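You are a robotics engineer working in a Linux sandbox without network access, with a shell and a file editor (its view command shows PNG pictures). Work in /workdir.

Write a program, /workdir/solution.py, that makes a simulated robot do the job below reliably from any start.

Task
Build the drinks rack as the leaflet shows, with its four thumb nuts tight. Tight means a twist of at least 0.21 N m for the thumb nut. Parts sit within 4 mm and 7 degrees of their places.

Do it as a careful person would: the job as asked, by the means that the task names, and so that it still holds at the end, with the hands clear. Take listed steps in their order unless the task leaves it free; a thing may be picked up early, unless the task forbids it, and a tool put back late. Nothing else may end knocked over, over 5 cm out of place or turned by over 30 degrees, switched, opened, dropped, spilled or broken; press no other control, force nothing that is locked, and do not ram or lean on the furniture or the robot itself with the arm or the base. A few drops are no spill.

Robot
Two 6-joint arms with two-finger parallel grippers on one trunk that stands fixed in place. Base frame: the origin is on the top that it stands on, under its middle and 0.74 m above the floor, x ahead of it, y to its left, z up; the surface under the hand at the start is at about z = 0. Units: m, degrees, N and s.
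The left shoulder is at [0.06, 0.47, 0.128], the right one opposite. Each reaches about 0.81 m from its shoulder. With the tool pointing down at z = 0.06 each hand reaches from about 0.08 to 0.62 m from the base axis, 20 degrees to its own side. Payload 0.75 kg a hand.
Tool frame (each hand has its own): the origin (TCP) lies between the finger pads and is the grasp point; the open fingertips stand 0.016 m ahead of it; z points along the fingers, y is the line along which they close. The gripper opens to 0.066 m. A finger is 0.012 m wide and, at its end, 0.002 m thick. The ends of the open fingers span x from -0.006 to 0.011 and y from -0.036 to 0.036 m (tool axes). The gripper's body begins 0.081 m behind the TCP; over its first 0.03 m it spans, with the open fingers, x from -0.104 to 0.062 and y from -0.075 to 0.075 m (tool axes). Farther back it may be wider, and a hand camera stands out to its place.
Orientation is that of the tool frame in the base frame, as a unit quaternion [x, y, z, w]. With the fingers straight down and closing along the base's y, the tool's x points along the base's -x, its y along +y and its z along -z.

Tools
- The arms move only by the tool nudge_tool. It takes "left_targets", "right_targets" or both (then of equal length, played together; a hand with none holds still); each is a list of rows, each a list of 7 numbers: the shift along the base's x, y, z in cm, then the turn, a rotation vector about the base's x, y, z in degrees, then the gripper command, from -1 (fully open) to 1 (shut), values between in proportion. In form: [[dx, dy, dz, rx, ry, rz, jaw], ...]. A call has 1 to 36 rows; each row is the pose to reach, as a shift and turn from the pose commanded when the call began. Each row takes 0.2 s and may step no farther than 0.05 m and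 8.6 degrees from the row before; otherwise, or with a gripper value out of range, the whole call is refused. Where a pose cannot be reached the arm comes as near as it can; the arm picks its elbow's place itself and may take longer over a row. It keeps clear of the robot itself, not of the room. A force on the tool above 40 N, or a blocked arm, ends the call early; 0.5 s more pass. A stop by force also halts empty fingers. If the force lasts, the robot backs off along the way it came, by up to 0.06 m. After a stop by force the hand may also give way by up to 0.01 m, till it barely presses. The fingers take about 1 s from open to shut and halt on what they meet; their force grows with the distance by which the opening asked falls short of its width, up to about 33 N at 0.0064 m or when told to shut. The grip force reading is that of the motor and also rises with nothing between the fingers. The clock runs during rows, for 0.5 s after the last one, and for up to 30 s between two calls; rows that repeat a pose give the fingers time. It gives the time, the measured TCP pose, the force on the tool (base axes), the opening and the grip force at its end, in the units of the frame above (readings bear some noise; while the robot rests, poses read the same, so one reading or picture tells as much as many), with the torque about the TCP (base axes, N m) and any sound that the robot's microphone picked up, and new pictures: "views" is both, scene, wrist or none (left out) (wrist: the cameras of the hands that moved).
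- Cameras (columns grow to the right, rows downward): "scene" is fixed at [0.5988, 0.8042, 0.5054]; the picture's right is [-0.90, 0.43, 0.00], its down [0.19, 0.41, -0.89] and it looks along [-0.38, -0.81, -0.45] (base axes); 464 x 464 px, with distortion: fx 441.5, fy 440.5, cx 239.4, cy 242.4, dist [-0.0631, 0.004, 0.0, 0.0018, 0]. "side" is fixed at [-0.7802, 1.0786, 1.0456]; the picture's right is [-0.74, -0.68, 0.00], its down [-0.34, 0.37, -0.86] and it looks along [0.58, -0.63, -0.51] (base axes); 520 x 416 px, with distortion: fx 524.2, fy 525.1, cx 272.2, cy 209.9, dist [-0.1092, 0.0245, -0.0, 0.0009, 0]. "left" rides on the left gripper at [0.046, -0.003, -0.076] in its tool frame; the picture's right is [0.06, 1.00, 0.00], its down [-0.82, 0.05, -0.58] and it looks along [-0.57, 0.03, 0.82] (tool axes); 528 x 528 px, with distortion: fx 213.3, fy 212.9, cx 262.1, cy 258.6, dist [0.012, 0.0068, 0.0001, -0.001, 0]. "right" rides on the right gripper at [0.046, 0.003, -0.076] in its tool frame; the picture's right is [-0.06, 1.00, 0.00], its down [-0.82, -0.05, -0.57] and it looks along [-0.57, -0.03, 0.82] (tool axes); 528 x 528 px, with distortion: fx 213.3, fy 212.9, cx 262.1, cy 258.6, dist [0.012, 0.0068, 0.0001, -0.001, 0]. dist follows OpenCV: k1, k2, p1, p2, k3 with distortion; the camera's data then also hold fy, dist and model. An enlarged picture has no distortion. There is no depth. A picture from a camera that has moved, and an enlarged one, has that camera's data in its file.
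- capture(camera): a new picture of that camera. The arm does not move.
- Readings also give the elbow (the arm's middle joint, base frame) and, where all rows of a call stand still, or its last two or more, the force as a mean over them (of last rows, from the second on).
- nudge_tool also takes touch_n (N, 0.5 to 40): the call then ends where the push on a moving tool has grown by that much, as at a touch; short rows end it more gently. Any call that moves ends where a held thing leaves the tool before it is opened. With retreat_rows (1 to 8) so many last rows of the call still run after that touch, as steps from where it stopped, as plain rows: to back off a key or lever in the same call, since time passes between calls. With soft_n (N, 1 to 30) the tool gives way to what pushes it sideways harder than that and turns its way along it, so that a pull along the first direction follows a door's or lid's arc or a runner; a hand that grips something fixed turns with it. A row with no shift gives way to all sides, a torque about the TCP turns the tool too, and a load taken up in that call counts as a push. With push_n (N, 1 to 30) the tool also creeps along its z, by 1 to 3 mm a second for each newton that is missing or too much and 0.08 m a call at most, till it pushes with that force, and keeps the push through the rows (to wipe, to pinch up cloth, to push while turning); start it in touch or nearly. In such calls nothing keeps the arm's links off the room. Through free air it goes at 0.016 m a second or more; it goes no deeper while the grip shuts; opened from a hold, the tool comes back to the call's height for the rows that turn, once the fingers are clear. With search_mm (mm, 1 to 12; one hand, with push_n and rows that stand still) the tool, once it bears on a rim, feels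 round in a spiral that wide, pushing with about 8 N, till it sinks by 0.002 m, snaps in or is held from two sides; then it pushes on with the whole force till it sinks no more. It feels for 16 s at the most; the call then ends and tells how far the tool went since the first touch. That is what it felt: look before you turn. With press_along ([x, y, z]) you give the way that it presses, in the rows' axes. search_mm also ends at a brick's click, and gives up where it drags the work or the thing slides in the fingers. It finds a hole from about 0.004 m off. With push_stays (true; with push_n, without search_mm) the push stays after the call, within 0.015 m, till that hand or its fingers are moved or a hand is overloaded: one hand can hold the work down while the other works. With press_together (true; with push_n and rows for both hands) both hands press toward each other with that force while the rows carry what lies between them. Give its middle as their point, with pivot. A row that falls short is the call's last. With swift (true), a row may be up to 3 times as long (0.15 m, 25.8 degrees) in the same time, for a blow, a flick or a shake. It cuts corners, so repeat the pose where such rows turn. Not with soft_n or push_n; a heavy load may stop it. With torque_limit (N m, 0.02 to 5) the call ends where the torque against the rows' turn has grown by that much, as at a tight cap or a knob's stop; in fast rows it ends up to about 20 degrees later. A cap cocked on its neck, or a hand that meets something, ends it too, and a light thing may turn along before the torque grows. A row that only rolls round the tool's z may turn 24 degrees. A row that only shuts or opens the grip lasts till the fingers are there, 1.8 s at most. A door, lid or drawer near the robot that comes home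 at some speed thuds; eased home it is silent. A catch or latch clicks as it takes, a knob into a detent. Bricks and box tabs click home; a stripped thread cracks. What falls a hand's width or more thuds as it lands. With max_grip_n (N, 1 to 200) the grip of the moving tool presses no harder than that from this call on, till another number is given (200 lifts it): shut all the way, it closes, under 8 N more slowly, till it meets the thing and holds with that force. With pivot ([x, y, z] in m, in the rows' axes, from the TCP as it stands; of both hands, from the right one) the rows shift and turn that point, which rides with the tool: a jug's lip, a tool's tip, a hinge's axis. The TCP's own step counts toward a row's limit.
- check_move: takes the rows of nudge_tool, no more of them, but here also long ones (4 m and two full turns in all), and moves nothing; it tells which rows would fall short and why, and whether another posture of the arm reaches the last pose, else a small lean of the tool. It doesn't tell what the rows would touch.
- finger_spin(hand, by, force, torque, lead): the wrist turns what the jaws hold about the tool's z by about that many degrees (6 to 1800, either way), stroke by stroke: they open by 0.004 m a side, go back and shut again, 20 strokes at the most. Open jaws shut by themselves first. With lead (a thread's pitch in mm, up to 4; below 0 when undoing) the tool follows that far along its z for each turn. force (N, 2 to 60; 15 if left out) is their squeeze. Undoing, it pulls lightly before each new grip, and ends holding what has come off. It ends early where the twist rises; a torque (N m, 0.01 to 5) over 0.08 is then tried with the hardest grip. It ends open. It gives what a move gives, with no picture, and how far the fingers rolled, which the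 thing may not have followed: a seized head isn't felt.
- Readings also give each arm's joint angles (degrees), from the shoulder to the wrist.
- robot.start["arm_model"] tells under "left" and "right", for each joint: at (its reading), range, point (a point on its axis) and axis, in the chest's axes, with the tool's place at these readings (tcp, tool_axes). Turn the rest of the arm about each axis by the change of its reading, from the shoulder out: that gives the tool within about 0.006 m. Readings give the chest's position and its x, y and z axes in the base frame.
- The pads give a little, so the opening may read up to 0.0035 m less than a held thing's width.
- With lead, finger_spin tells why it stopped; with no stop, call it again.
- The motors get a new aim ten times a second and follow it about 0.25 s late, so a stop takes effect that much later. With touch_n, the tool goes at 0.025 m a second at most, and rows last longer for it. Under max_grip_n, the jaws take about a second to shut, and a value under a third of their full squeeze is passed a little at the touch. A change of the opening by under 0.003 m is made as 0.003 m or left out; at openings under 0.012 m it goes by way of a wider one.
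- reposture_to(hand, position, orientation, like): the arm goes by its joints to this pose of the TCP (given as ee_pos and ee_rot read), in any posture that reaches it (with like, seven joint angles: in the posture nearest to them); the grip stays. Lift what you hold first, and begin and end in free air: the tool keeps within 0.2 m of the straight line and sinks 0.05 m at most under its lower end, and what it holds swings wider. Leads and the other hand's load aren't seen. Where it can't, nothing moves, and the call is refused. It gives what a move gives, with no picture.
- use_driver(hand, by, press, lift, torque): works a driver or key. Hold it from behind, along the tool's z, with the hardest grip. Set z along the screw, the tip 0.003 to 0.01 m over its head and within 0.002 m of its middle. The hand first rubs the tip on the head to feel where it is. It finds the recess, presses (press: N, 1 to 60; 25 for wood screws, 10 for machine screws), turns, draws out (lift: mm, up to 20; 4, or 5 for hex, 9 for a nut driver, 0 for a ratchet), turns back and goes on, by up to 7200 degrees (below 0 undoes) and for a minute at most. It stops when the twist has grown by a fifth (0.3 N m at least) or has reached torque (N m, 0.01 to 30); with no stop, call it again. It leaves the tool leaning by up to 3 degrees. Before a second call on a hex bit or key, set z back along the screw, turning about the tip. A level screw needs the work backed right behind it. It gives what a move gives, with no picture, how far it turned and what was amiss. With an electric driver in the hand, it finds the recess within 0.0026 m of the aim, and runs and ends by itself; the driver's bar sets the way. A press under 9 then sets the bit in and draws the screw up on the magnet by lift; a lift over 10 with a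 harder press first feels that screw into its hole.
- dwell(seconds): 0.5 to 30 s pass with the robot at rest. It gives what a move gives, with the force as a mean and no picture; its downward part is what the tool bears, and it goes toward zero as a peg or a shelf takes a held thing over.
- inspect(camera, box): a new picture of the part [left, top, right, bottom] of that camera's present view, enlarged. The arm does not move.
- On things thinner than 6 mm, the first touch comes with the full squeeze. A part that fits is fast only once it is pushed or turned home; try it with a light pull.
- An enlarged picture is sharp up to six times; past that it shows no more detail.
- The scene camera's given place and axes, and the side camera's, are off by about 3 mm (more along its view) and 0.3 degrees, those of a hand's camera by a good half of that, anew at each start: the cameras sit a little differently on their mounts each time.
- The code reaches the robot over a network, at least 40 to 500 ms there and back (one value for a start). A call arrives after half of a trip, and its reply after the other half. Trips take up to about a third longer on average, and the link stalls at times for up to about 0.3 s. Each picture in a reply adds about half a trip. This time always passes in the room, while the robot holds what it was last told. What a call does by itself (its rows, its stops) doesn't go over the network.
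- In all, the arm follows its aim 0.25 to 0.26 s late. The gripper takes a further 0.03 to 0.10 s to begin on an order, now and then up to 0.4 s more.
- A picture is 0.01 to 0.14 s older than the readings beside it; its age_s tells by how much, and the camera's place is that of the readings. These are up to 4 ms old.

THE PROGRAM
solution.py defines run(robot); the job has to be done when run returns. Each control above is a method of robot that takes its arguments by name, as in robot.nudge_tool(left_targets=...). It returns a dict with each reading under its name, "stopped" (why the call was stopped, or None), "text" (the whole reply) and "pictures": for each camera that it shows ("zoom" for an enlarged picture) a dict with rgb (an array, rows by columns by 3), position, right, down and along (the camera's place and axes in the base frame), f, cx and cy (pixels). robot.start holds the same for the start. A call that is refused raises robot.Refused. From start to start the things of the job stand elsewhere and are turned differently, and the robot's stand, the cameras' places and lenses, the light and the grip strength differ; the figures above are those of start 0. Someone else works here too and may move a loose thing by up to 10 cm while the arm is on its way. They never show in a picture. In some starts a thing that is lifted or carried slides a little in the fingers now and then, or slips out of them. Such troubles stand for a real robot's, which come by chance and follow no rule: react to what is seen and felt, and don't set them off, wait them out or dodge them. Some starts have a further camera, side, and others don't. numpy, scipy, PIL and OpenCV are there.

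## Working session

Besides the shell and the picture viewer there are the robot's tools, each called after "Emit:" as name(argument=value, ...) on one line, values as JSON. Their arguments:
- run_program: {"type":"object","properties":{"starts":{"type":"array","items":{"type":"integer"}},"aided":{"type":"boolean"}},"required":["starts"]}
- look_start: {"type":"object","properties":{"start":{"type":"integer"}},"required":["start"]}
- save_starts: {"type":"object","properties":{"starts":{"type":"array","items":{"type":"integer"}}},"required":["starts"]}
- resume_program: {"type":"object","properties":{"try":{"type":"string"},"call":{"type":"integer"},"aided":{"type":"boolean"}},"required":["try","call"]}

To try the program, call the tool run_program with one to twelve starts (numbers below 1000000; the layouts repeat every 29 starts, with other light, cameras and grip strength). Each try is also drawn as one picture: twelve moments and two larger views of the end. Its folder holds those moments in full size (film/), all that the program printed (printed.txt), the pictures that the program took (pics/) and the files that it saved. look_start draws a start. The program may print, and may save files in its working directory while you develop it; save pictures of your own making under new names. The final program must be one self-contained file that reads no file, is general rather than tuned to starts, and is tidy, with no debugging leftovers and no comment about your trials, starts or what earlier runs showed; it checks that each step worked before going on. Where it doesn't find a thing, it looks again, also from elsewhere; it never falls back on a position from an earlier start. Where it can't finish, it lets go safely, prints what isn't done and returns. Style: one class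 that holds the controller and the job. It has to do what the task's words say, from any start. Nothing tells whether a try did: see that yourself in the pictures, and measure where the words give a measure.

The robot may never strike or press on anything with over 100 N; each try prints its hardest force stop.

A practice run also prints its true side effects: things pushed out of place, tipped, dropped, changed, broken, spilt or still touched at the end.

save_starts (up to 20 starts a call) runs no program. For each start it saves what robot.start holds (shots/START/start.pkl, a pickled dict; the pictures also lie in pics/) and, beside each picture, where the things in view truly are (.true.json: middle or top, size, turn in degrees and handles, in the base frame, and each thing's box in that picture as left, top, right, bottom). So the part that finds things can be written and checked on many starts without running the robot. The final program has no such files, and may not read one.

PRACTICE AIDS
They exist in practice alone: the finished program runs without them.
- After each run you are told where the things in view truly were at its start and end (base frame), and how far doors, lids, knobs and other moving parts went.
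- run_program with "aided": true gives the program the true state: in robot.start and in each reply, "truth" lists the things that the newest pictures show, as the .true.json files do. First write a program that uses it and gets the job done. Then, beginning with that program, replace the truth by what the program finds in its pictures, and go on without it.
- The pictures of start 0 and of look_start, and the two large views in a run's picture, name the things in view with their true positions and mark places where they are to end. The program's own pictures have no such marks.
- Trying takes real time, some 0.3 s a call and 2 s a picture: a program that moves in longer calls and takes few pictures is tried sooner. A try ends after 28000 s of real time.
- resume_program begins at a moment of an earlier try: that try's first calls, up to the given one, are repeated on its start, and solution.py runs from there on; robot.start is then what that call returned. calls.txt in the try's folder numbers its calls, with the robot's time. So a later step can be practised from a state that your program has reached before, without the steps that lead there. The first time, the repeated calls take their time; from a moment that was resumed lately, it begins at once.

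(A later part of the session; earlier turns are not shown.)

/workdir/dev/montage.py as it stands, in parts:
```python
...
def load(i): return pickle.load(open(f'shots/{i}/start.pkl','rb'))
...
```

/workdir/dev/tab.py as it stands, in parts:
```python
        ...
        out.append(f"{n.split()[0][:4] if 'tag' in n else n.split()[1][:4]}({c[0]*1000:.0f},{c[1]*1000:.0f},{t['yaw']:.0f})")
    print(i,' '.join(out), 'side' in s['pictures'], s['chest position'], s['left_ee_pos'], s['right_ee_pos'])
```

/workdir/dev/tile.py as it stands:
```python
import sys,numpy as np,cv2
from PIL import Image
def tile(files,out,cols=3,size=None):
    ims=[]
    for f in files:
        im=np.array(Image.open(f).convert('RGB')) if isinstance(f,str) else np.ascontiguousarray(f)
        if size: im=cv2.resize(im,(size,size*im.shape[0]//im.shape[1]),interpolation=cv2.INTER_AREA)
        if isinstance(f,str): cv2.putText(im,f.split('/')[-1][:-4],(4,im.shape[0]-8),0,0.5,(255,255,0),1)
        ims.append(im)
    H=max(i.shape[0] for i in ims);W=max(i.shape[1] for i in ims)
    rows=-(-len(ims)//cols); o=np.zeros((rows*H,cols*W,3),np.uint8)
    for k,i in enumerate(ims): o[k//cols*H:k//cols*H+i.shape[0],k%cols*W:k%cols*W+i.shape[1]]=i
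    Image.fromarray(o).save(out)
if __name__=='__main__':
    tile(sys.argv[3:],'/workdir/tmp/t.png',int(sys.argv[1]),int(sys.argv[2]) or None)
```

View /workdir/tmp/t.png

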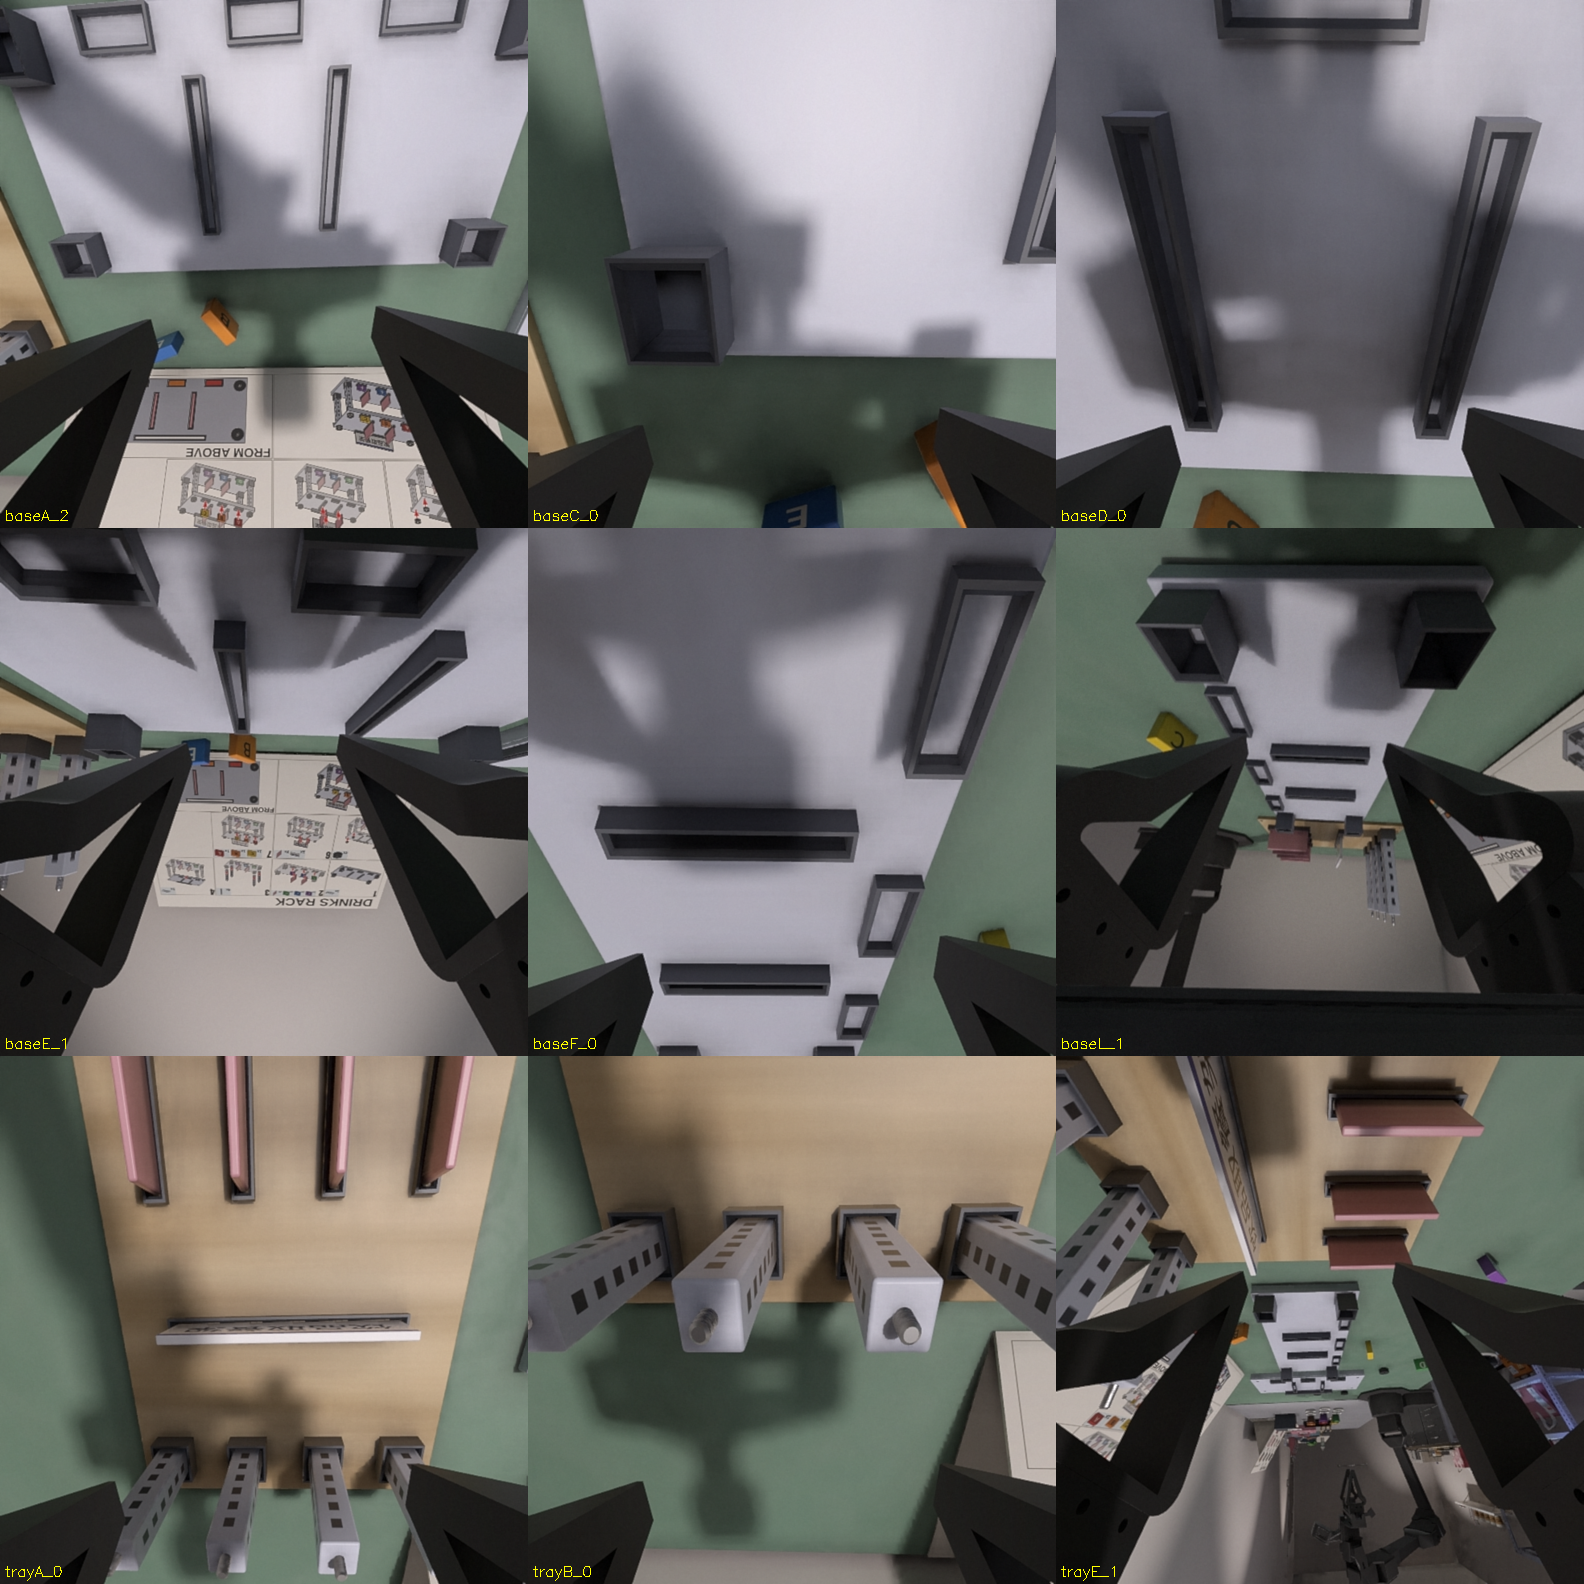

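```bash
cd /workdir; cd runs/009_start0; python3 - <<'E'
import sys; sys.path.insert(0,'/workdir/dev')
import numpy as np,pickle
from PIL import Image
from tile import tile
L={l['name']:l for l in pickle.load(open('log.pkl','rb'))}
ims=[]
for j in (-1,-0.5,0,0.4,0.7,1):
    l=L[f'fing{j}_0']; p=l['pic']; print(j,l['read']['right_gripper_width'],p['f'],p['cx'],p['cy'])
    ims.append((255*np.clip(p['rgb']/110.,0,1)**0.7).astype(np.uint8))
tile(ims,'/workdir/tmp/t.png',3)
E
```

```text
-1 0.066 219.7 261.3 259.1
-0.5 0.0501 219.7 261.3 259.1
0 0.033 219.7 261.3 259.1
0.4 0.0201 219.7 261.3 259.1
0.7 0.0099 219.7 261.3 259.1
1 0.0 219.7 261.3 259.1
```

View /workdir/tmp/t.png

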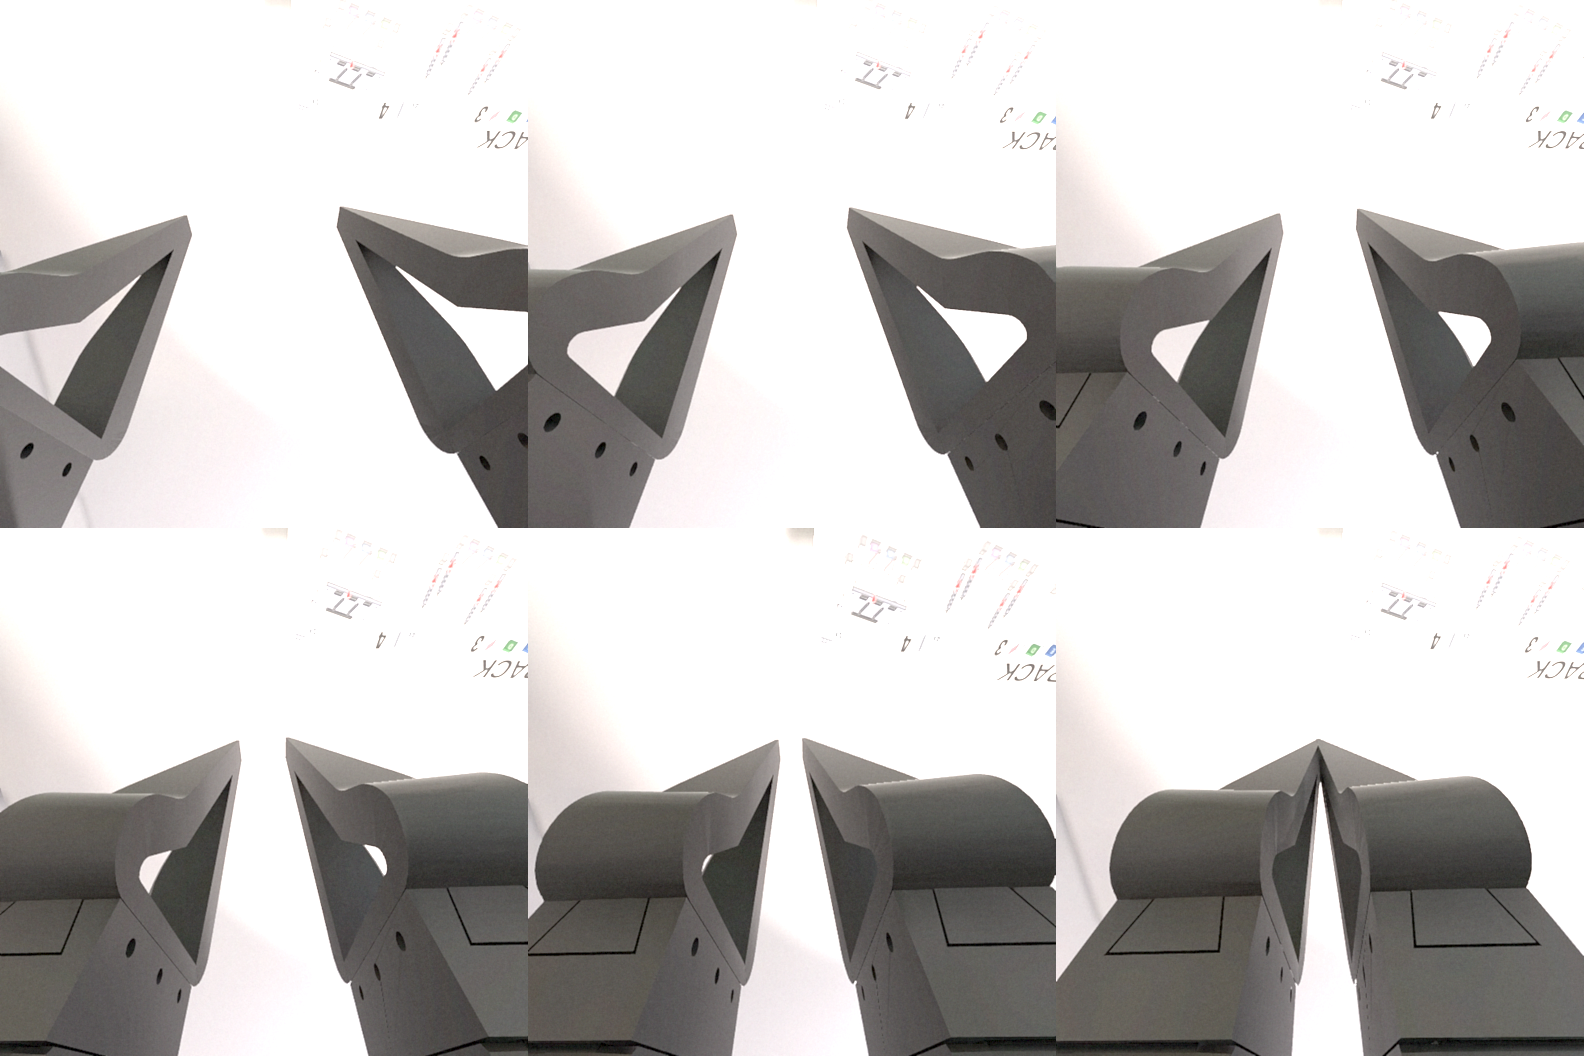

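```bash
cd /workdir; cat > dev/vis.py <<'E'
import numpy as np, cv2
from scipy.spatial.transform import Rotation as Rot
from scipy.spatial import ConvexHull
MM=1e-3
COL=dict(table=(92,122,100),plate=(178,176,196),wall=(96,95,104),wood=(176,142,104),post=(165,165,182),stud=(130,128,128),
  divider=(205,140,150),sign=(195,190,190),nut=(52,48,50),hole=(25,25,25),finger=(36,34,34))
def pose(p=(0,0,0),R=None,yaw=0.):
    T=np.eye(4); T[:3,3]=p
    T[:3,:3]=Rot.from_euler('z',yaw,degrees=True).as_matrix() if R is None else R
    return T
def inv(T): return pose(-T[:3,:3].T@T[:3,3],T[:3,:3].T)
def apply(T,X): return np.asarray(X)@T[:3,:3].T+T[:3,3]
def rotv(w): return Rot.from_rotvec(w).as_matrix()
def twist(d,c): 
    R=rotv(d[3:]); return pose(c-R@c+d[:3],R)
def untwist(T,c): return np.r_[apply(T,c)-c,Rot.from_matrix(T[:3,:3]).as_rotvec()]
def prism(poly,z0,z1,col):
    poly=np.asarray(poly,float)*MM; z0*=MM; z1*=MM; k=len(poly); nxt=np.roll(poly,-1,0); d=nxt-poly
    n=np.c_[d[:,1],-d[:,0],np.zeros(k)]/np.linalg.norm(d,axis=1)[:,None]
    planes=np.r_[np.c_[n,(n[:,:2]*poly).sum(1)],[[0,0,1,z1],[0,0,-1,-z0]]]
    lo,hi=np.c_[poly,np.full(k,z0)],np.c_[poly,np.full(k,z1)]; i=np.arange(k)
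    edges=np.r_[np.stack([hi,np.roll(hi,-1,0)],1),np.stack([lo,np.roll(lo,-1,0)],1),np.stack([lo,hi],1)]
    faces=np.r_[np.c_[i,i*0+k],np.c_[i,i*0+k+1],np.c_[i,(i-1)%k]]
    shade=np.r_[np.full(k,.6),1,.6]
    return dict(planes=planes,edges=edges,faces=faces,colour=shade[:,None]*np.array(COL[col] if isinstance(col,str) else col,float))
def box(x,y,sx,sy,z0,z1,col):
    return prism([(x-sx/2,y-sy/2),(x+sx/2,y-sy/2),(x+sx/2,y+sy/2),(x-sx/2,y+sy/2)],z0,z1,col)
def disc(x,y,d,z0,z1,col,k=16):
    a=np.arange(k)*2*np.pi/k; r=d/(1+np.cos(np.pi/k))
    return prism(np.c_[x+r*np.cos(a),y+r*np.sin(a)],z0,z1,col)
def slot(x,y,sx,sy,w,z0,z1):
    return [box(x+s*(sx-w)/2,y,w,sy,z0,z1,'wall') for s in(-1,1)]+[box(x,y+s*(sy-w)/2,sx-2*w,w,z0,z1,'wall') for s in(-1,1)]
def hull(P,col='finger'):
    e=ConvexHull(np.asarray(P,float)*MM).equations; e=np.unique(np.round(e,7),axis=0); e[:,3]*=-1
    return dict(planes=e,edges=np.zeros((0,2,3)),faces=np.zeros((0,2),int),colour=np.full((len(e),3),np.nan),verts=np.asarray(P,float)*MM)
def body(solids):
    first=np.cumsum([0]+[len(s['planes']) for s in solids])
    b={k:np.concatenate([s[k] for s in solids]) for k in('planes','edges','colour')}
    b['faces']=np.concatenate([s['faces']+o for s,o in zip(solids,first)]); b['first']=first[:-1]
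    b['solid']=np.repeat(np.arange(len(solids)),np.diff(first))
    V=np.concatenate([s.get('verts',s['edges'].reshape(-1,3)) for s in solids]); b['lo'],b['hi']=V.min(0),V.max(0)
    return b
def cast(scene,V):
    """scene: list of (body, pose in the camera frame); V: rays with z = 1"""
    depth=np.full(len(V),np.inf); colour=np.full((len(V),3),np.nan); who=np.full(len(V),-1)
    for k,(b,T) in enumerate(scene):
        o=-T[:3,:3].T@T[:3,3]; D=V@T[:3,:3]+1e-12
        t0,t1=(b['lo']-1e-4-o)/D,(b['hi']+1e-4-o)/D
        a,z=np.minimum(t0,t1).max(1),np.maximum(t0,t1).min(1)
        i=np.flatnonzero((a<z)&(z>0)&(a<depth))
        if not len(i): continue
        nv=(D[i]@b['planes'][:,:3].T).astype(np.float32)+1e-12
        t=(b['planes'][:,3]-b['planes'][:,:3]@o).astype(np.float32)/nv
        ent=np.where(nv<0,t,-np.inf)
        a=np.maximum.reduceat(ent,b['first'],1); z=np.minimum.reduceat(np.where(nv<0,np.inf,t),b['first'],1)
        a[(a>z)|(a<=0)]=np.inf
        s=a.argmin(1); d=a[np.arange(len(i)),s]; m=d<depth[i]
        f=np.where(b['solid']==s[m,None],ent[m],-np.inf).argmax(1)
        depth[i[m]]=d[m]; colour[i[m]]=b['colour'][f]; who[i[m]]=k
    return depth,colour,who
def project(pic,X): return X[...,:2]/X[...,2:]*pic['f']+[pic['cx'],pic['cy']]
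def rays(pic,u): 
    u=np.asarray(u,float); return np.concatenate([(u-[pic['cx'],pic['cy']])/pic['f'],np.ones(u.shape[:-1]+(1,))],-1)
def campose(pic):
    R=np.c_[pic['right'],pic['down'],pic['along']]; U,_,Vt=np.linalg.svd(R); return pose(pic['position'],U@Vt)
FEAT=np.array([[1/3,1/3,1/3],[1.2,-1.2,0],[.7,.7,-1.4]]).T
def samples(pic,scene,which,gap=7.,most=1500):
    h,w=pic['rgb'].shape[:2]; out=[]
    for k in which:
        b,T=scene[k]; o=-T[:3,:3].T@T[:3,3]
        front=(b['planes'][:,:3]@o>b['planes'][:,3])[b['faces']]
        nn=b['planes'][b['faces'],:3]
        e=np.flatnonzero(front.any(1)&(~front.all(1)|((nn[:,0]*nn[:,1]).sum(1)<.5)))
        E=apply(T,b['edges'][e]); z=np.maximum(E[:,:,2].mean(1),.05)
        n=np.clip(np.linalg.norm(E[:,1]-E[:,0],axis=1)*pic['f']/z/gap,1,150).astype(int)
        j=np.repeat(np.arange(len(e)),n); fr=(np.arange(n.sum())-np.repeat(np.cumsum(n)-n,n)+.5)/n[j]
        d=E[j,1]-E[j,0]; out.append(np.c_[E[j,0]+fr[:,None]*d,d,np.full(len(j),k),e[j],fr])
    S=np.concatenate(out); S=S[S[:,2]>.02]; u=project(pic,S[:,:3])
    m=(u>3).all(1)&(u<[w-4,h-4]).all(1); S,u=S[m],u[m]
    t=project(pic,S[:,:3]+1e-3*S[:,3:6])-u; t/=np.linalg.norm(t,axis=1)[:,None]+1e-12; n=np.c_[-t[:,1],t[:,0]]
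    dep,col,who=cast(scene,rays(pic,np.r_[u-1.5*n,u+1.5*n,u+(u*0)]*1.)) if len(u) else (np.zeros(0),np.zeros((0,3)),np.zeros(0))
    dep,col,who=dep.reshape(3,-1),col.reshape(3,-1,3),who.reshape(3,-1)
    e=(np.log(col[1]+8)-np.log(col[0]+8))@FEAT; c=np.linalg.norm(e,axis=1)
    m=(dep[2]>S[:,2]-5e-4)&(c>.2)&(who[:2]==S[:,6]).any(0)
    i=np.flatnonzero(m); i=i[np.linspace(0,len(i)-1,min(len(i),most)).astype(int)]
    return dict(X=S[i,:3],u=u[i],n=n[i],e=e[i]/c[i,None],c=c[i],src=S[i,6:])
def image(pic):
    if 'img' not in pic: pic['img']=cv2.GaussianBlur(pic['rgb'].astype(np.float32),(0,0),.6)+8
    return pic['img']
def peaks(pic,s,reach):
    d=np.arange(-reach-3,reach+4,dtype=np.float32); n=s['n']; t=np.c_[n[:,1],-n[:,0]]; P=0
    for k in(-2,-1,0,1,2):
        U=((s['u']+k*t)[:,None]+d[None,:,None]*n[:,None]).astype(np.float32)
        P=P+cv2.remap(image(pic),U[...,0],U[...,1],cv2.INTER_LINEAR,borderMode=cv2.BORDER_REPLICATE)
    g=2*(P[:,3:-1]-P[:,1:-3])/(P[:,4:]+P[:,:-4])
    g=((g@FEAT)*s['e'][:,None]).sum(2)
    a,b,c=g[:,:-2],g[:,1:-1],g[:,2:]
    off=d[3:-3]+np.clip(.5*(a-c)/np.minimum(a-2*b+c,-1e-6),-.5,.5)
    q=np.where((b>=a)&(b>c)&(b>.05),np.minimum(b/(.4*s['c'][:,None]),1),0)
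    return off,q
def shift_search(pic,s,reach,rolls=(0,),keep=1):
    k=max(1,int(round(reach/20))); img=np.log(cv2.GaussianBlur(image(pic),(0,0),.7*k))[::k,::k]@FEAT.astype(np.float32)
    r=int(reach/k); pad=r+40
    G=np.concatenate([cv2.Sobel(img,-1,1,0,scale=.25),cv2.Sobel(img,-1,0,1,scale=.25)],2); G=np.pad(G,((pad,pad),(pad,pad),(0,0)))
    i=np.linspace(0,len(s['u'])-1,min(len(s['u']),300)).astype(int); c=s['u'].mean(0); res=[]
    W=(np.c_[s['e']*s['n'][:,:1],s['e']*s['n'][:,1:]]/(.25*s['c'][:,None]))[i].astype(np.float32)
    g=np.arange(-r,r+1)/r; prior=1-.15*(g[:,None]**2+g**2)
    for a in rolls:
        U=np.round(((s['u'][i]-c)@rotv([0,0,np.radians(a)])[:2,:2].T+c)/k).astype(int)+pad; U=np.clip(U,r,G.shape[0]-r-1)
        M=sum(np.clip(G[y-r:y+r+1,x-r:x+r+1]@w,-.5,1) for (x,y),w in zip(U,W))/len(i)*prior
        y,x=np.unravel_index(M.argmax(),M.shape); res.append((M[y,x],np.array([x-r,y-r])*k,a))
    res.sort(key=lambda t:-t[0]); sc,d,a=res[0]
    return (s['u']-c)@rotv([0,0,np.radians(a)])[:2,:2].T+c+d,sc
def jac(pic,X,c):
    J=np.zeros((len(X),2,3)); J[:,0,0]=J[:,1,1]=1; J[:,:,2]=-X[:,:2]/X[:,2:]; J*=pic['f']/X[:,2,None,None]
    return np.concatenate([J,np.cross((X-c)[:,None],J)],2)
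def fit(pic,scene,which,c,cov,reach=0,rolls=(0,),sched=(4,2.5,1.5,1,.7,.5)):
    """returns the motion M (camera frame) that brings the bodies `which` onto the picture"""
    M=np.eye(4); L=np.linalg.inv(cov)
    def moved(): return [(b,M@T if k in which else T) for k,(b,T) in enumerate(scene)]
    s=samples(pic,scene,which)
    if len(s['X'])<8: return M,L*0,0.,s
    if reach:
        goal,_=shift_search(pic,s,reach,rolls)
        for _ in range(3):
            X=apply(M,s['X']); J=jac(pic,X,c).reshape(-1,6); w=10/len(X)
            M=twist(np.linalg.solve(w*J.T@J+L,w*J.T@(goal-project(pic,X)).ravel()-L@untwist(M,c)),c)@M
    for rnd,sig in enumerate((sched[:3],sched[2:])):
        if rnd or reach: s=samples(pic,moved(),which)
        if len(s['X'])<8: return M,L*0,0.,s
        X0=apply(inv(M),s['X']); off,q=peaks(pic,s,int(3*sig[0])+2); i=np.arange(len(q))
        for sg in sig:
            for _ in range(3):
                X=apply(M,X0); r=off-((project(pic,X)-s['u'])*s['n']).sum(1)[:,None]
                w=q/(1+(r/sg)**2/2)**2; j=w.argmax(1); w,r=w[i,j],r[i,j]
                J=(jac(pic,X,c)*s['n'][:,:,None]).sum(1); W=w/(max(sg,1)**2*max(1,len(w)/100))
                H=J.T@(W[:,None]*J)
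                M=twist(np.linalg.solve(H+L,J.T@(W*r)-L@untwist(M,c)),c)@M
    s['goal']=s['u']+off[i,j][:,None]*s['n']; s['w']=w; s['r']=r; s['at']=project(pic,apply(M,X0))
    return M,H,float(np.mean((np.abs(r)<1.2)&(q[i,j]>0))),s
def draw(pic,*ss,scale=1):
    im=(255*(pic['rgb']/255.)**.7).astype(np.uint8); im=cv2.resize(im,None,fx=scale,fy=scale)
    for s in ss:
        for k,u in enumerate(s.get('at',s['u'])):
            ok='r' in s and abs(s['r'][k])<1.2 and s['w'][k]>0
            cv2.circle(im,tuple(np.round(((u+.5)*scale-.5)*16).astype(int).tolist()),14,(0,255,0) if ok else (255,0,0),-1,cv2.LINE_AA,4)
    return im
TABLE=body([box(300,0,900,1400,-20,0,'table')])
E
python3 - <<'E'
import sys; sys.path.insert(0,'/workdir/dev')
from vis import *
import pickle
np.set_printoptions(precision=4,suppress=True,linewidth=150)
L={l['name']:l for l in pickle.load(open('/workdir/runs/009_start0/log.pkl','rb'))}
for n in ['fing-1_0','baseA_1','trayA_1','deckA_1','deckB_1']:
    l=L[n]; h=l['cam']; T=pose(l['read'][h+'_ee_pos'],Rot.from_quat(l['read'][h+'_ee_rot']).as_matrix())
    print(h,(inv(T)@campose(l['pic']))[:3].round(4).tolist())
# finger outline triangulation: pixel tracks at openings 66, 33, 20, 10, 0
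l=L['fing-1_0']; C=inv(pose(l['read']['right_ee_pos'],Rot.from_quat(l['read']['right_ee_rot']).as_matrix()))@campose(l['pic']); pic=l['pic']
def tri(obs):
    A=np.zeros((3,3));b=np.zeros(3)
    for w,side,u in obs:
        d=C[:3,:3]@rays(pic,u); d/=np.linalg.norm(d); o=C[:3,3]-[0,side*w/2000,0]
        if side<0: d=d*[1,-1,1]; o=o*[1,-1,1]
        P=np.eye(3)-np.outer(d,d); A+=P; b+=P@o
    return np.linalg.solve(A,b)*1000
print('tip near',tri([(66,-1,(186,215)),(66,1,(340,207)),(33,-1,(1280-1056,213)),(33,1,(1357-1056,209)),(0,1,(1318-1056,739-528))]))
print('tip far',tri([(66,-1,(191,235)),(66,1,(337,227)),(33,-1,(1283-1056,232)),(33,1,(1356-1056,228))]))
print('hole apex',tri([(66,-1,(174,250)),(66,1,(357,241)),(33,-1,(1273-1056,247)),(33,1,(1367-1056,242))]))
print('hole base',tri([(66,-1,(101,437)),(66,1,(453,430)),(33,-1,(1228-1056,436)),(33,1,(1434-1056,430))]))
print('notch',tri([(66,-1,(92,459)),(66,1,(458,453)),(33,-1,(1219-1056,458)),(33,1,(1437-1056,453))]))
print('kink',tri([(66,-1,(70,275)),(66,1,(450,253)),(33,-1,(1208-1056,273)),(33,1,(1428-1056,258))]))
print('cyl top',tri([(0,-1,(1265-1056,790-528)),(10,-1,(680-528,793-528)),(20,-1,(145,794-528)),(33,-1,(1170-1056,268)),(50,-1,(590-528,271))]))
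print('cyl out',tri([(0,-1,(1110-1056,870-528)),(10,-1,(536-528,870-528)),(0,1,(1531-1056,858-528))]))
print('cyl low in',tri([(0,-1,(1260-1056,870-528)),(10,-1,(683-528,870-528)),(20,-1,(115,870-528)),(33,-1,(1121-1056,342)),(33,1,(1520-1056,328)),(20,1,(408,858-528))]))
print('screw',tri([(66,-1,(27,450)),(33,-1,(1178-1056,448)),(33,1,(1474-1056,442)),(20,-1,(160,976-528))]))
E
```

```text
right [[-0.0601, -0.8165, -0.5742, 0.0469], [0.9982, -0.0498, -0.0335, 0.0027], [-0.0013, -0.5751, 0.8181, -0.0763]]
right [[-0.0583, -0.8166, -0.5742, 0.0467], [0.9983, -0.0478, -0.0333, 0.0027], [-0.0002, -0.5752, 0.818, -0.0754]]
right [[-0.058, -0.8167, -0.5741, 0.0467], [0.9983, -0.0475, -0.0332, 0.0027], [-0.0002, -0.575, 0.8181, -0.0754]]
left [[0.0606, -0.8173, -0.5731, 0.0474], [0.9982, 0.0495, 0.0348, -0.0025], [-0.0001, -0.5741, 0.8188, -0.076]]
left [[0.0618, -0.8171, -0.5732, 0.0472], [0.9981, 0.0509, 0.035, -0.0024], [0.0006, -0.5743, 0.8186, -0.0762]]
tip near [ 8.6184  0.7454 15.0921]
tip far [-0.4943  0.513  14.0855]
hole apex [ 3.3575  1.5586 -5.0214]
hole base [-15.5644   7.6262 -57.821 ]
notch [-18.7018   8.5916 -61.0765]
kink [ 19.8795   6.3677 -39.7934]
cyl top [ 25.6873   8.6735 -46.3435]
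cyl out [ 23.198   26.7663 -59.0852]
cyl low in [ 26.3756   5.4125 -61.6326]
screw [  0.2202   8.0235 -64.0891]
```

```bash
cd /workdir; cat > dev/models.py <<'E'
from vis import *
FINGER=[[(9.5,-.3,16),(-1.5,-.3,15.5),(9.5,2.5,16),(-1.5,2.5,15.5),(21,5,-40),(21.5,24,-42),(-21,6.5,-61),(-21,28,-61),(22,5,-61),(22,28,-61)],
 [(x,y,z) for x,z in((20,-42),(25,-44),(28,-50),(28,-60),(18,-82),(-22,-82),(-21,-61)) for y in(4.5,29)]]
FINGERS={s:body([hull(np.array(P)*[1,s,1]) for P in FINGER]) for s in(-1,1)}
def fingers(Ttool,w): return [(FINGERS[s],Ttool@pose((0,s*w/2,0))) for s in(-1,1)]
def common(p,z):
    S=[]
    for y in(-1,0,1): S+=slot(p['tx'],y*p['ty'],p['tsx'],p['tsy'],p['tw'],z,z+p['th'])
    for y in(-1,1): S+=slot(p['dx'],y*p['dy'],p['dsx'],p['dsy'],p['dw'],z,z+p['dh'])
    return S
def base(p):
    S=[box(0,0,p['bx'],p['by'],0,p['bz'],'plate')]+common(p,p['bz'])
    for x in(-1,1):
        for y in(-1,1): S+=slot(x*p['px'],y*p['py'],p['ps'],p['ps'],p['pw'],p['bz'],p['bz']+p['ph'])
    return body(S)
def deck(p):
    z=p['kz']
    S=[box(0,0,150,324,z-p['kt'],z,'plate')]+[box(s*(75-p['kf']/2),0,p['kf'],324,0,z-p['kt'],'plate') for s in(-1,1)]+common(p,z)
    S+=slot(p['sx'],0,p['ssx'],p['ssy'],p['sw'],z,30)
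    S+=[disc(x*p['px'],y*p['py'],p['hd'],z-.1,z+.05,'hole',12) for x in(-1,1) for y in(-1,1)]
    return body(S)
P0=dict(tx=-61,ty=90,tsx=20,tsy=44,tw=2.5,th=8,dx=4,dy=45,dsx=88,dsy=13,dw=2.5,dh=12,bx=150,by=324,bz=12,px=58,py=145,ps=28,pw=2.5,ph=28,
 kz=18,kt=3,kf=3,sx=62,ssx=13,ssy=158,sw=2.5,hd=9)
E
cat > dev/t1.py <<'E'
import sys; sys.path.insert(0,'/workdir/dev')
from models import *
from tile import tile
import pickle
L={l['name']:l for l in pickle.load(open('/workdir/runs/009_start0/log.pkl','rb'))}
def tool(l): h=l['cam']; return pose(l['read'][h+'_ee_pos'],Rot.from_quat(l['read'][h+'_ee_rot']).as_matrix())
ims=[]
for j in(-1,0,.7):
    l=L[f'fing{j}_0']; pic=l['pic']; g=np.stack(np.meshgrid(np.arange(528),np.arange(528)),-1).reshape(-1,2)
    d,c,w=cast(fingers(inv(campose(pic))@tool(l),l['read']['right_gripper_width']),rays(pic,g))
    im=draw(pic); im[(w>=0).reshape(528,528),0]=255; ims.append(im)
for n in['deckA_2','deckB_0','deckG_1','baseA_2','baseB_0','baseL_1']:
    l=L[n]; pic=l['pic']; W=inv(campose(pic))
    sc=[(base(P0),W@pose((.365,-.06,0))),(deck(P0),W@pose((.365,.23,0),yaw=90)),(TABLE,W)]+fingers(W@tool(l),.066)
    cov=np.diag([.01]*3+[.05]*3)**2
    M,H,q,s=fit(pic,sc,[0] if 'base' in n else [1],np.zeros(3),cov,60,(-4,-2,0,2,4),(8,5,3,2,1.5,1))
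    print(n,q,untwist(M,np.zeros(3))*([1000]*3+[57.3]*3)); ims.append(draw(pic,s))
tile(ims,'/workdir/tmp/t.png',3)
E
time python3 dev/t1.py
```

```text
deckA_2 0.4270516717325228 [-0.96791563 -5.67631619  6.28936722 -2.34744485  1.40510331 -2.38241238]
deckB_0 0.273696682464455 [-9.62220259  8.31806286  2.84619106  0.22994964  2.27713828 -2.66945625]
deckG_1 0.4738430583501006 [-7.53739798  2.71156917  4.55822598  0.55094619  1.38052587 -3.76831636]
baseA_2 0.31025957972805934 [ 4.02714479 -3.28689219 -5.79292384  0.97303256 -1.14766407  1.11713692]
baseB_0 0.2722772277227723 [ 6.36689715 -4.74242629 -0.64947096  3.00748534 -1.09416063  3.79828195]
baseL_1 0.3555878084179971 [-6.98262648  3.82680612  4.33949713 -1.75045202  2.10555154 -3.39068505]
real	0m5.495s
user	0m5.777s
sys	0m0.368s
```

View /workdir/tmp/t.png

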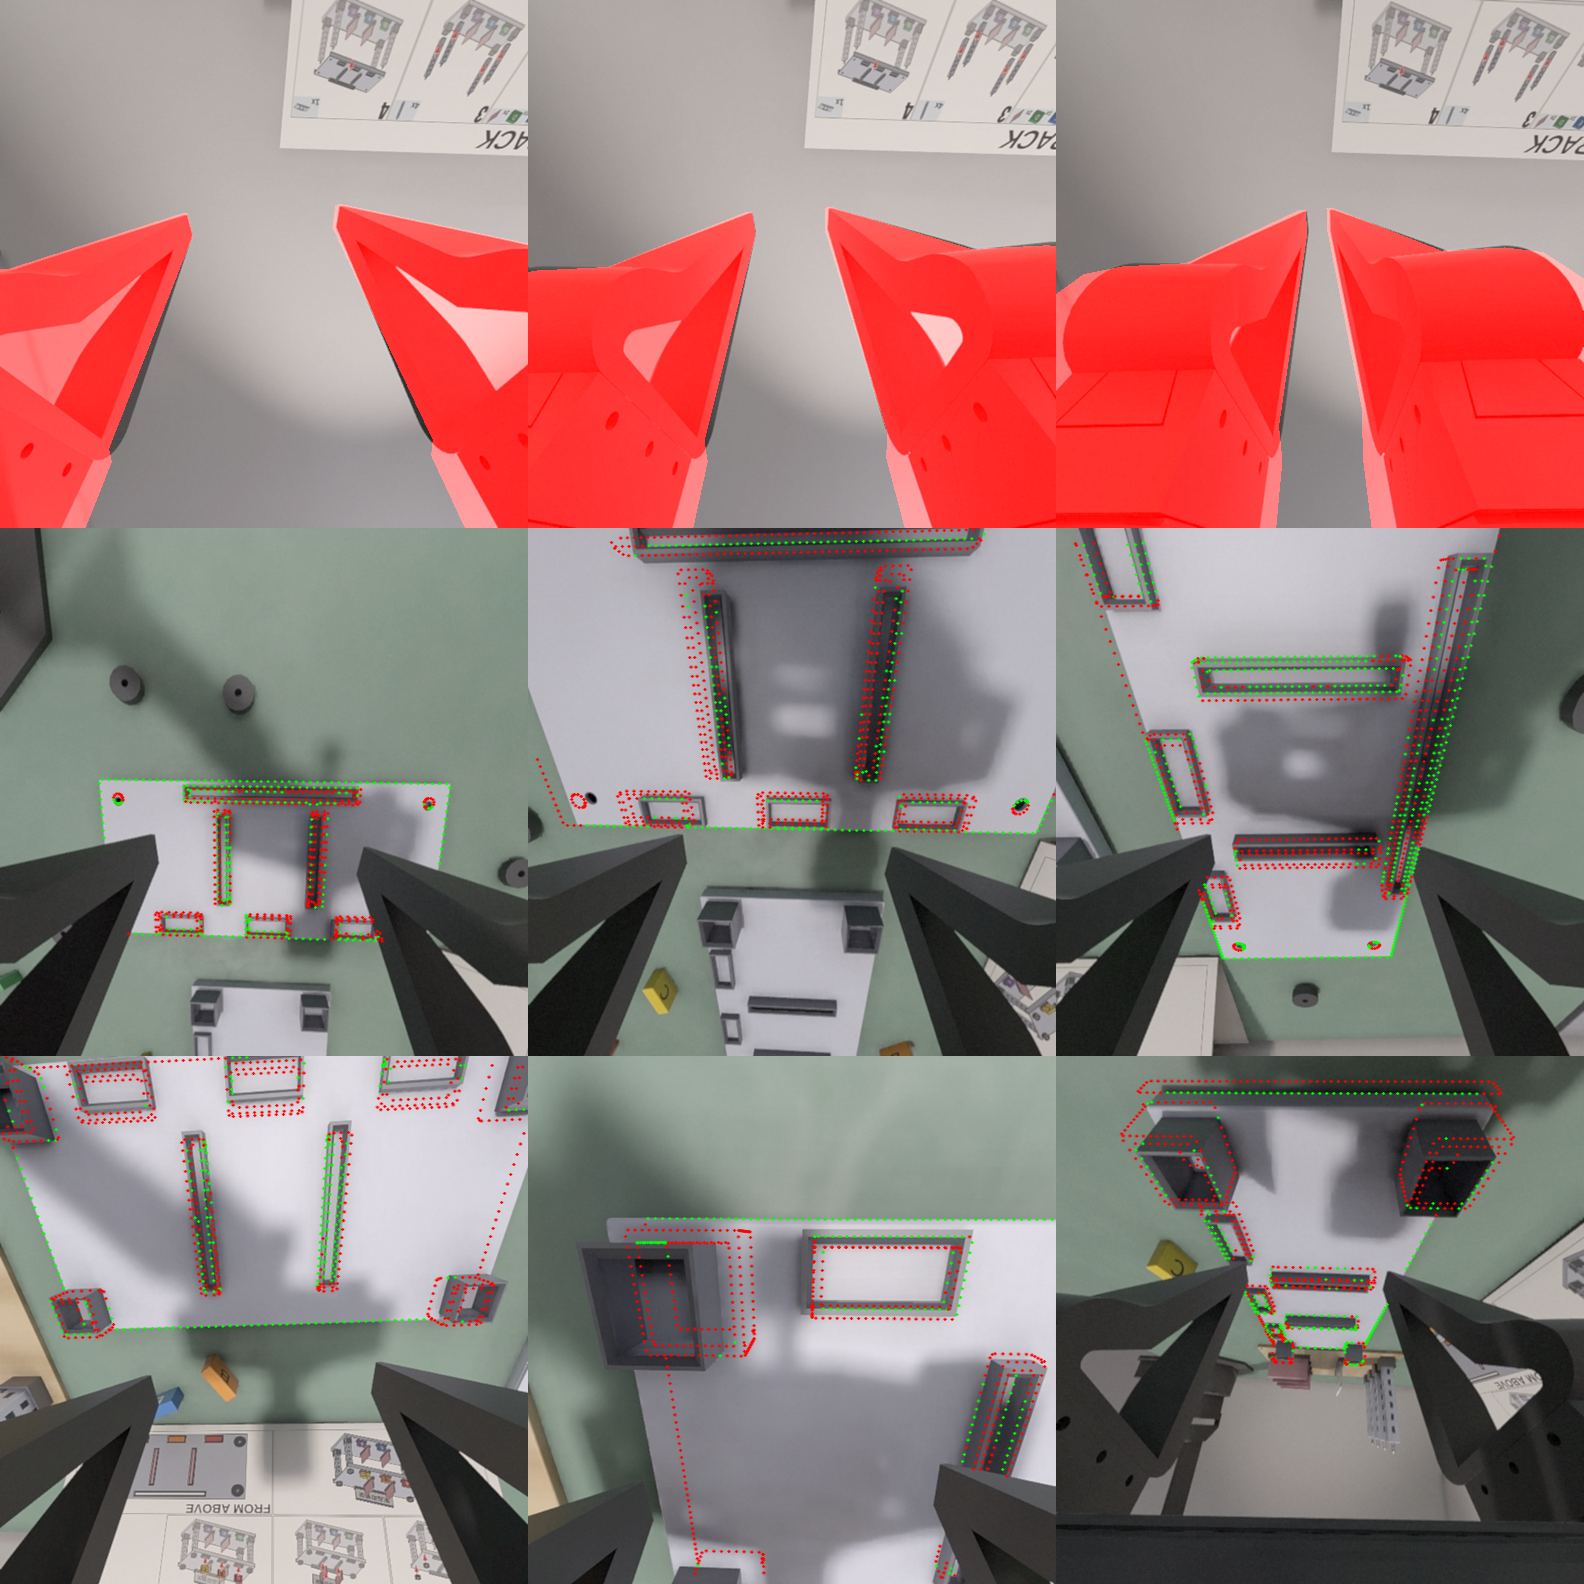

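```bash
cd /workdir; cat > dev/geo.py <<'E'
import sys; sys.path.insert(0,'/workdir/dev')
from models import *
from tile import tile
import pickle
np.set_printoptions(precision=2,suppress=True,linewidth=150)
L={l['name']:l for l in pickle.load(open('/workdir/runs/009_start0/log.pkl','rb'))}
def tool(l): h=l['cam']; return pose(l['read'][h+'_ee_pos'],Rot.from_quat(l['read'][h+'_ee_rot']).as_matrix())
def joint(build,P,keys,views,sigs,prior=3.):
    """views: list of dict(pic,T,rest)"""
    P=dict(P); Pin=dict(P)
    for sg in sigs:
        b=build(P); db=[(build({**P,k:P[k]+.01})['edges']-b['edges'])/.01 for k in keys]; n=len(keys); N=n+6*len(views)
        H=np.zeros((N,N)); g=np.zeros(N); H[:n,:n]+=np.eye(n)/prior**2; g[:n]+=np.array([Pin[k]-P[k] for k in keys])/prior**2; qs=[]
        for vi,v in enumerate(views):
            pic=v['pic']; s=samples(pic,[(b,v['T'])]+v['rest'](v['T']),[0]); sgv=max(.5,sg*pic['f']/440)
            off,q=peaks(pic,s,int(3*sgv)+2); w=q/(1+(off/sgv)**2/2)**2; j=w.argmax(1); i=np.arange(len(j)); w,r=w[i,j],off[i,j]
            Jp=(jac(pic,s['X'],np.zeros(3))*s['n'][:,:,None]).sum(1); e=s['src'][:,1].astype(int); fr=s['src'][:,2:]
            Jd=np.stack([(((d[e,0]*(1-fr)+d[e,1]*fr)@v['T'][:3,:3].T)*Jp[:,:3]).sum(1) for d in db],1)
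            J=np.c_[Jd,Jp]; ix=np.r_[np.arange(n),n+6*vi+np.arange(6)]; W=w/max(sgv,.7)**2*.3
            H[np.ix_(ix,ix)]+=J.T@(W[:,None]*J); g[ix]+=J.T@(W*r); H[ix[n:],ix[n:]]+=1/np.array([.01]*3+[.05]*3)**2
            s['r']=r; s['w']=w; v['s']=s; qs.append(np.mean((abs(r)<1)&(w>0)))
        d=np.linalg.solve(H,g)*(1.5 if sg>1 else 1.2)
        for k,x in zip(keys,d): P[k]+=x
        for vi,v in enumerate(views): v['T']=twist(d[n+6*vi:n+6*vi+6],np.zeros(3))@v['T']
    sd=np.sqrt(np.diag(np.linalg.inv(H))[:n])
    print(np.array(qs)); print(' '.join(f'{k}={P[k]:.2f}({x:.2f})' for k,x in zip(keys,sd)))
    return P
def mkviews(names,b,Tw,sched=(8,5,3,2,1.5,1)):
    V=[]
    for n in names:
        l=L[n]; pic=l['pic']; W=inv(campose(pic)); F=fingers(W@tool(l),.066)
        rest=lambda T,F=F:[(TABLE,T@inv(Tw))]+F
        M,H,q,s=fit(pic,[(b,W@Tw)]+rest(W@Tw),[0],np.zeros(3),np.diag([.01]*3+[.05]*3)**2,60,(-4,-2,0,2,4),sched)
        V.append(dict(pic=pic,T=M@W@Tw,rest=rest,name=n))
    return V
if __name__=='__main__':
    P=dict(P0,tx=-63,ty=87,tsx=19,tsy=43,dx=0,dy=43.5,dsx=87,dsy=12,th=6,dh=10,sx=64,ssy=157,ssx=12)
    dk='tx ty tsx tsy tw th dx dy dsx dsy dw dh px py kz kt sx ssx ssy sw hd'.split(); Tw=pose((.365,.23,0),yaw=90)
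    names=['deckA_2','deckB_0','deckB_1','deckC_0','deckD_0','deckE_0','deckE_1','deckF_0','deckF_1','deckG_0','deckG_1','deckH_0','deckH_1','nutB_0']
    for it in range(2):
        V=mkviews(names,deck(P),Tw); P=joint(deck,P,dk,V,[5]*4+[3]*4+[2]*4+[1.2]*4+[.7]*3)
    tile([draw(v['pic'],v['s']) for v in V if v['name'] in('deckB_0','deckC_0','deckD_0','deckE_1','deckF_1','deckH_1')],'/workdir/tmp/t.png',3)
    pickle.dump(P,open('/workdir/dev/Pdeck.pkl','wb'))
E
time python3 dev/geo.py
```

```text
[0.65 0.72 0.73 0.7  0.32 0.39 0.31 0.78 0.82 0.68 0.71 0.62 0.7  0.79]
tx=-62.91(0.06) ty=86.03(0.09) tsx=18.96(0.07) tsy=42.63(0.11) tw=2.21(0.05) th=7.97(0.08) dx=2.01(0.07) dy=42.96(0.03) dsx=87.02(0.10) dsy=11.99(0.04) dw=1.51(0.03) dh=11.87(0.06) px=55.96(0.09) py=145.03(0.11) kz=17.69(0.11) kt=3.29(0.10) sx=64.02(0.06) ssx=11.84(0.06) ssy=157.01(0.15) sw=2.00(0.05) hd=7.54(0.14)
[0.64 0.73 0.74 0.54 0.67 0.38 0.4  0.77 0.82 0.68 0.73 0.54 0.69 0.8 ]
tx=-62.94(0.06) ty=85.76(0.08) tsx=19.05(0.07) tsy=42.73(0.10) tw=2.00(0.05) th=8.17(0.08) dx=2.05(0.06) dy=43.03(0.03) dsx=87.07(0.10) dsy=11.98(0.04) dw=1.57(0.03) dh=11.92(0.06) px=56.01(0.10) py=145.01(0.12) kz=18.10(0.09) kt=3.31(0.10) sx=64.21(0.06) ssx=12.17(0.05) ssy=157.24(0.15) sw=2.36(0.05) hd=7.40(0.14)
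real	0m27.494s
user	0m44.383s
sys	0m1.981s
```

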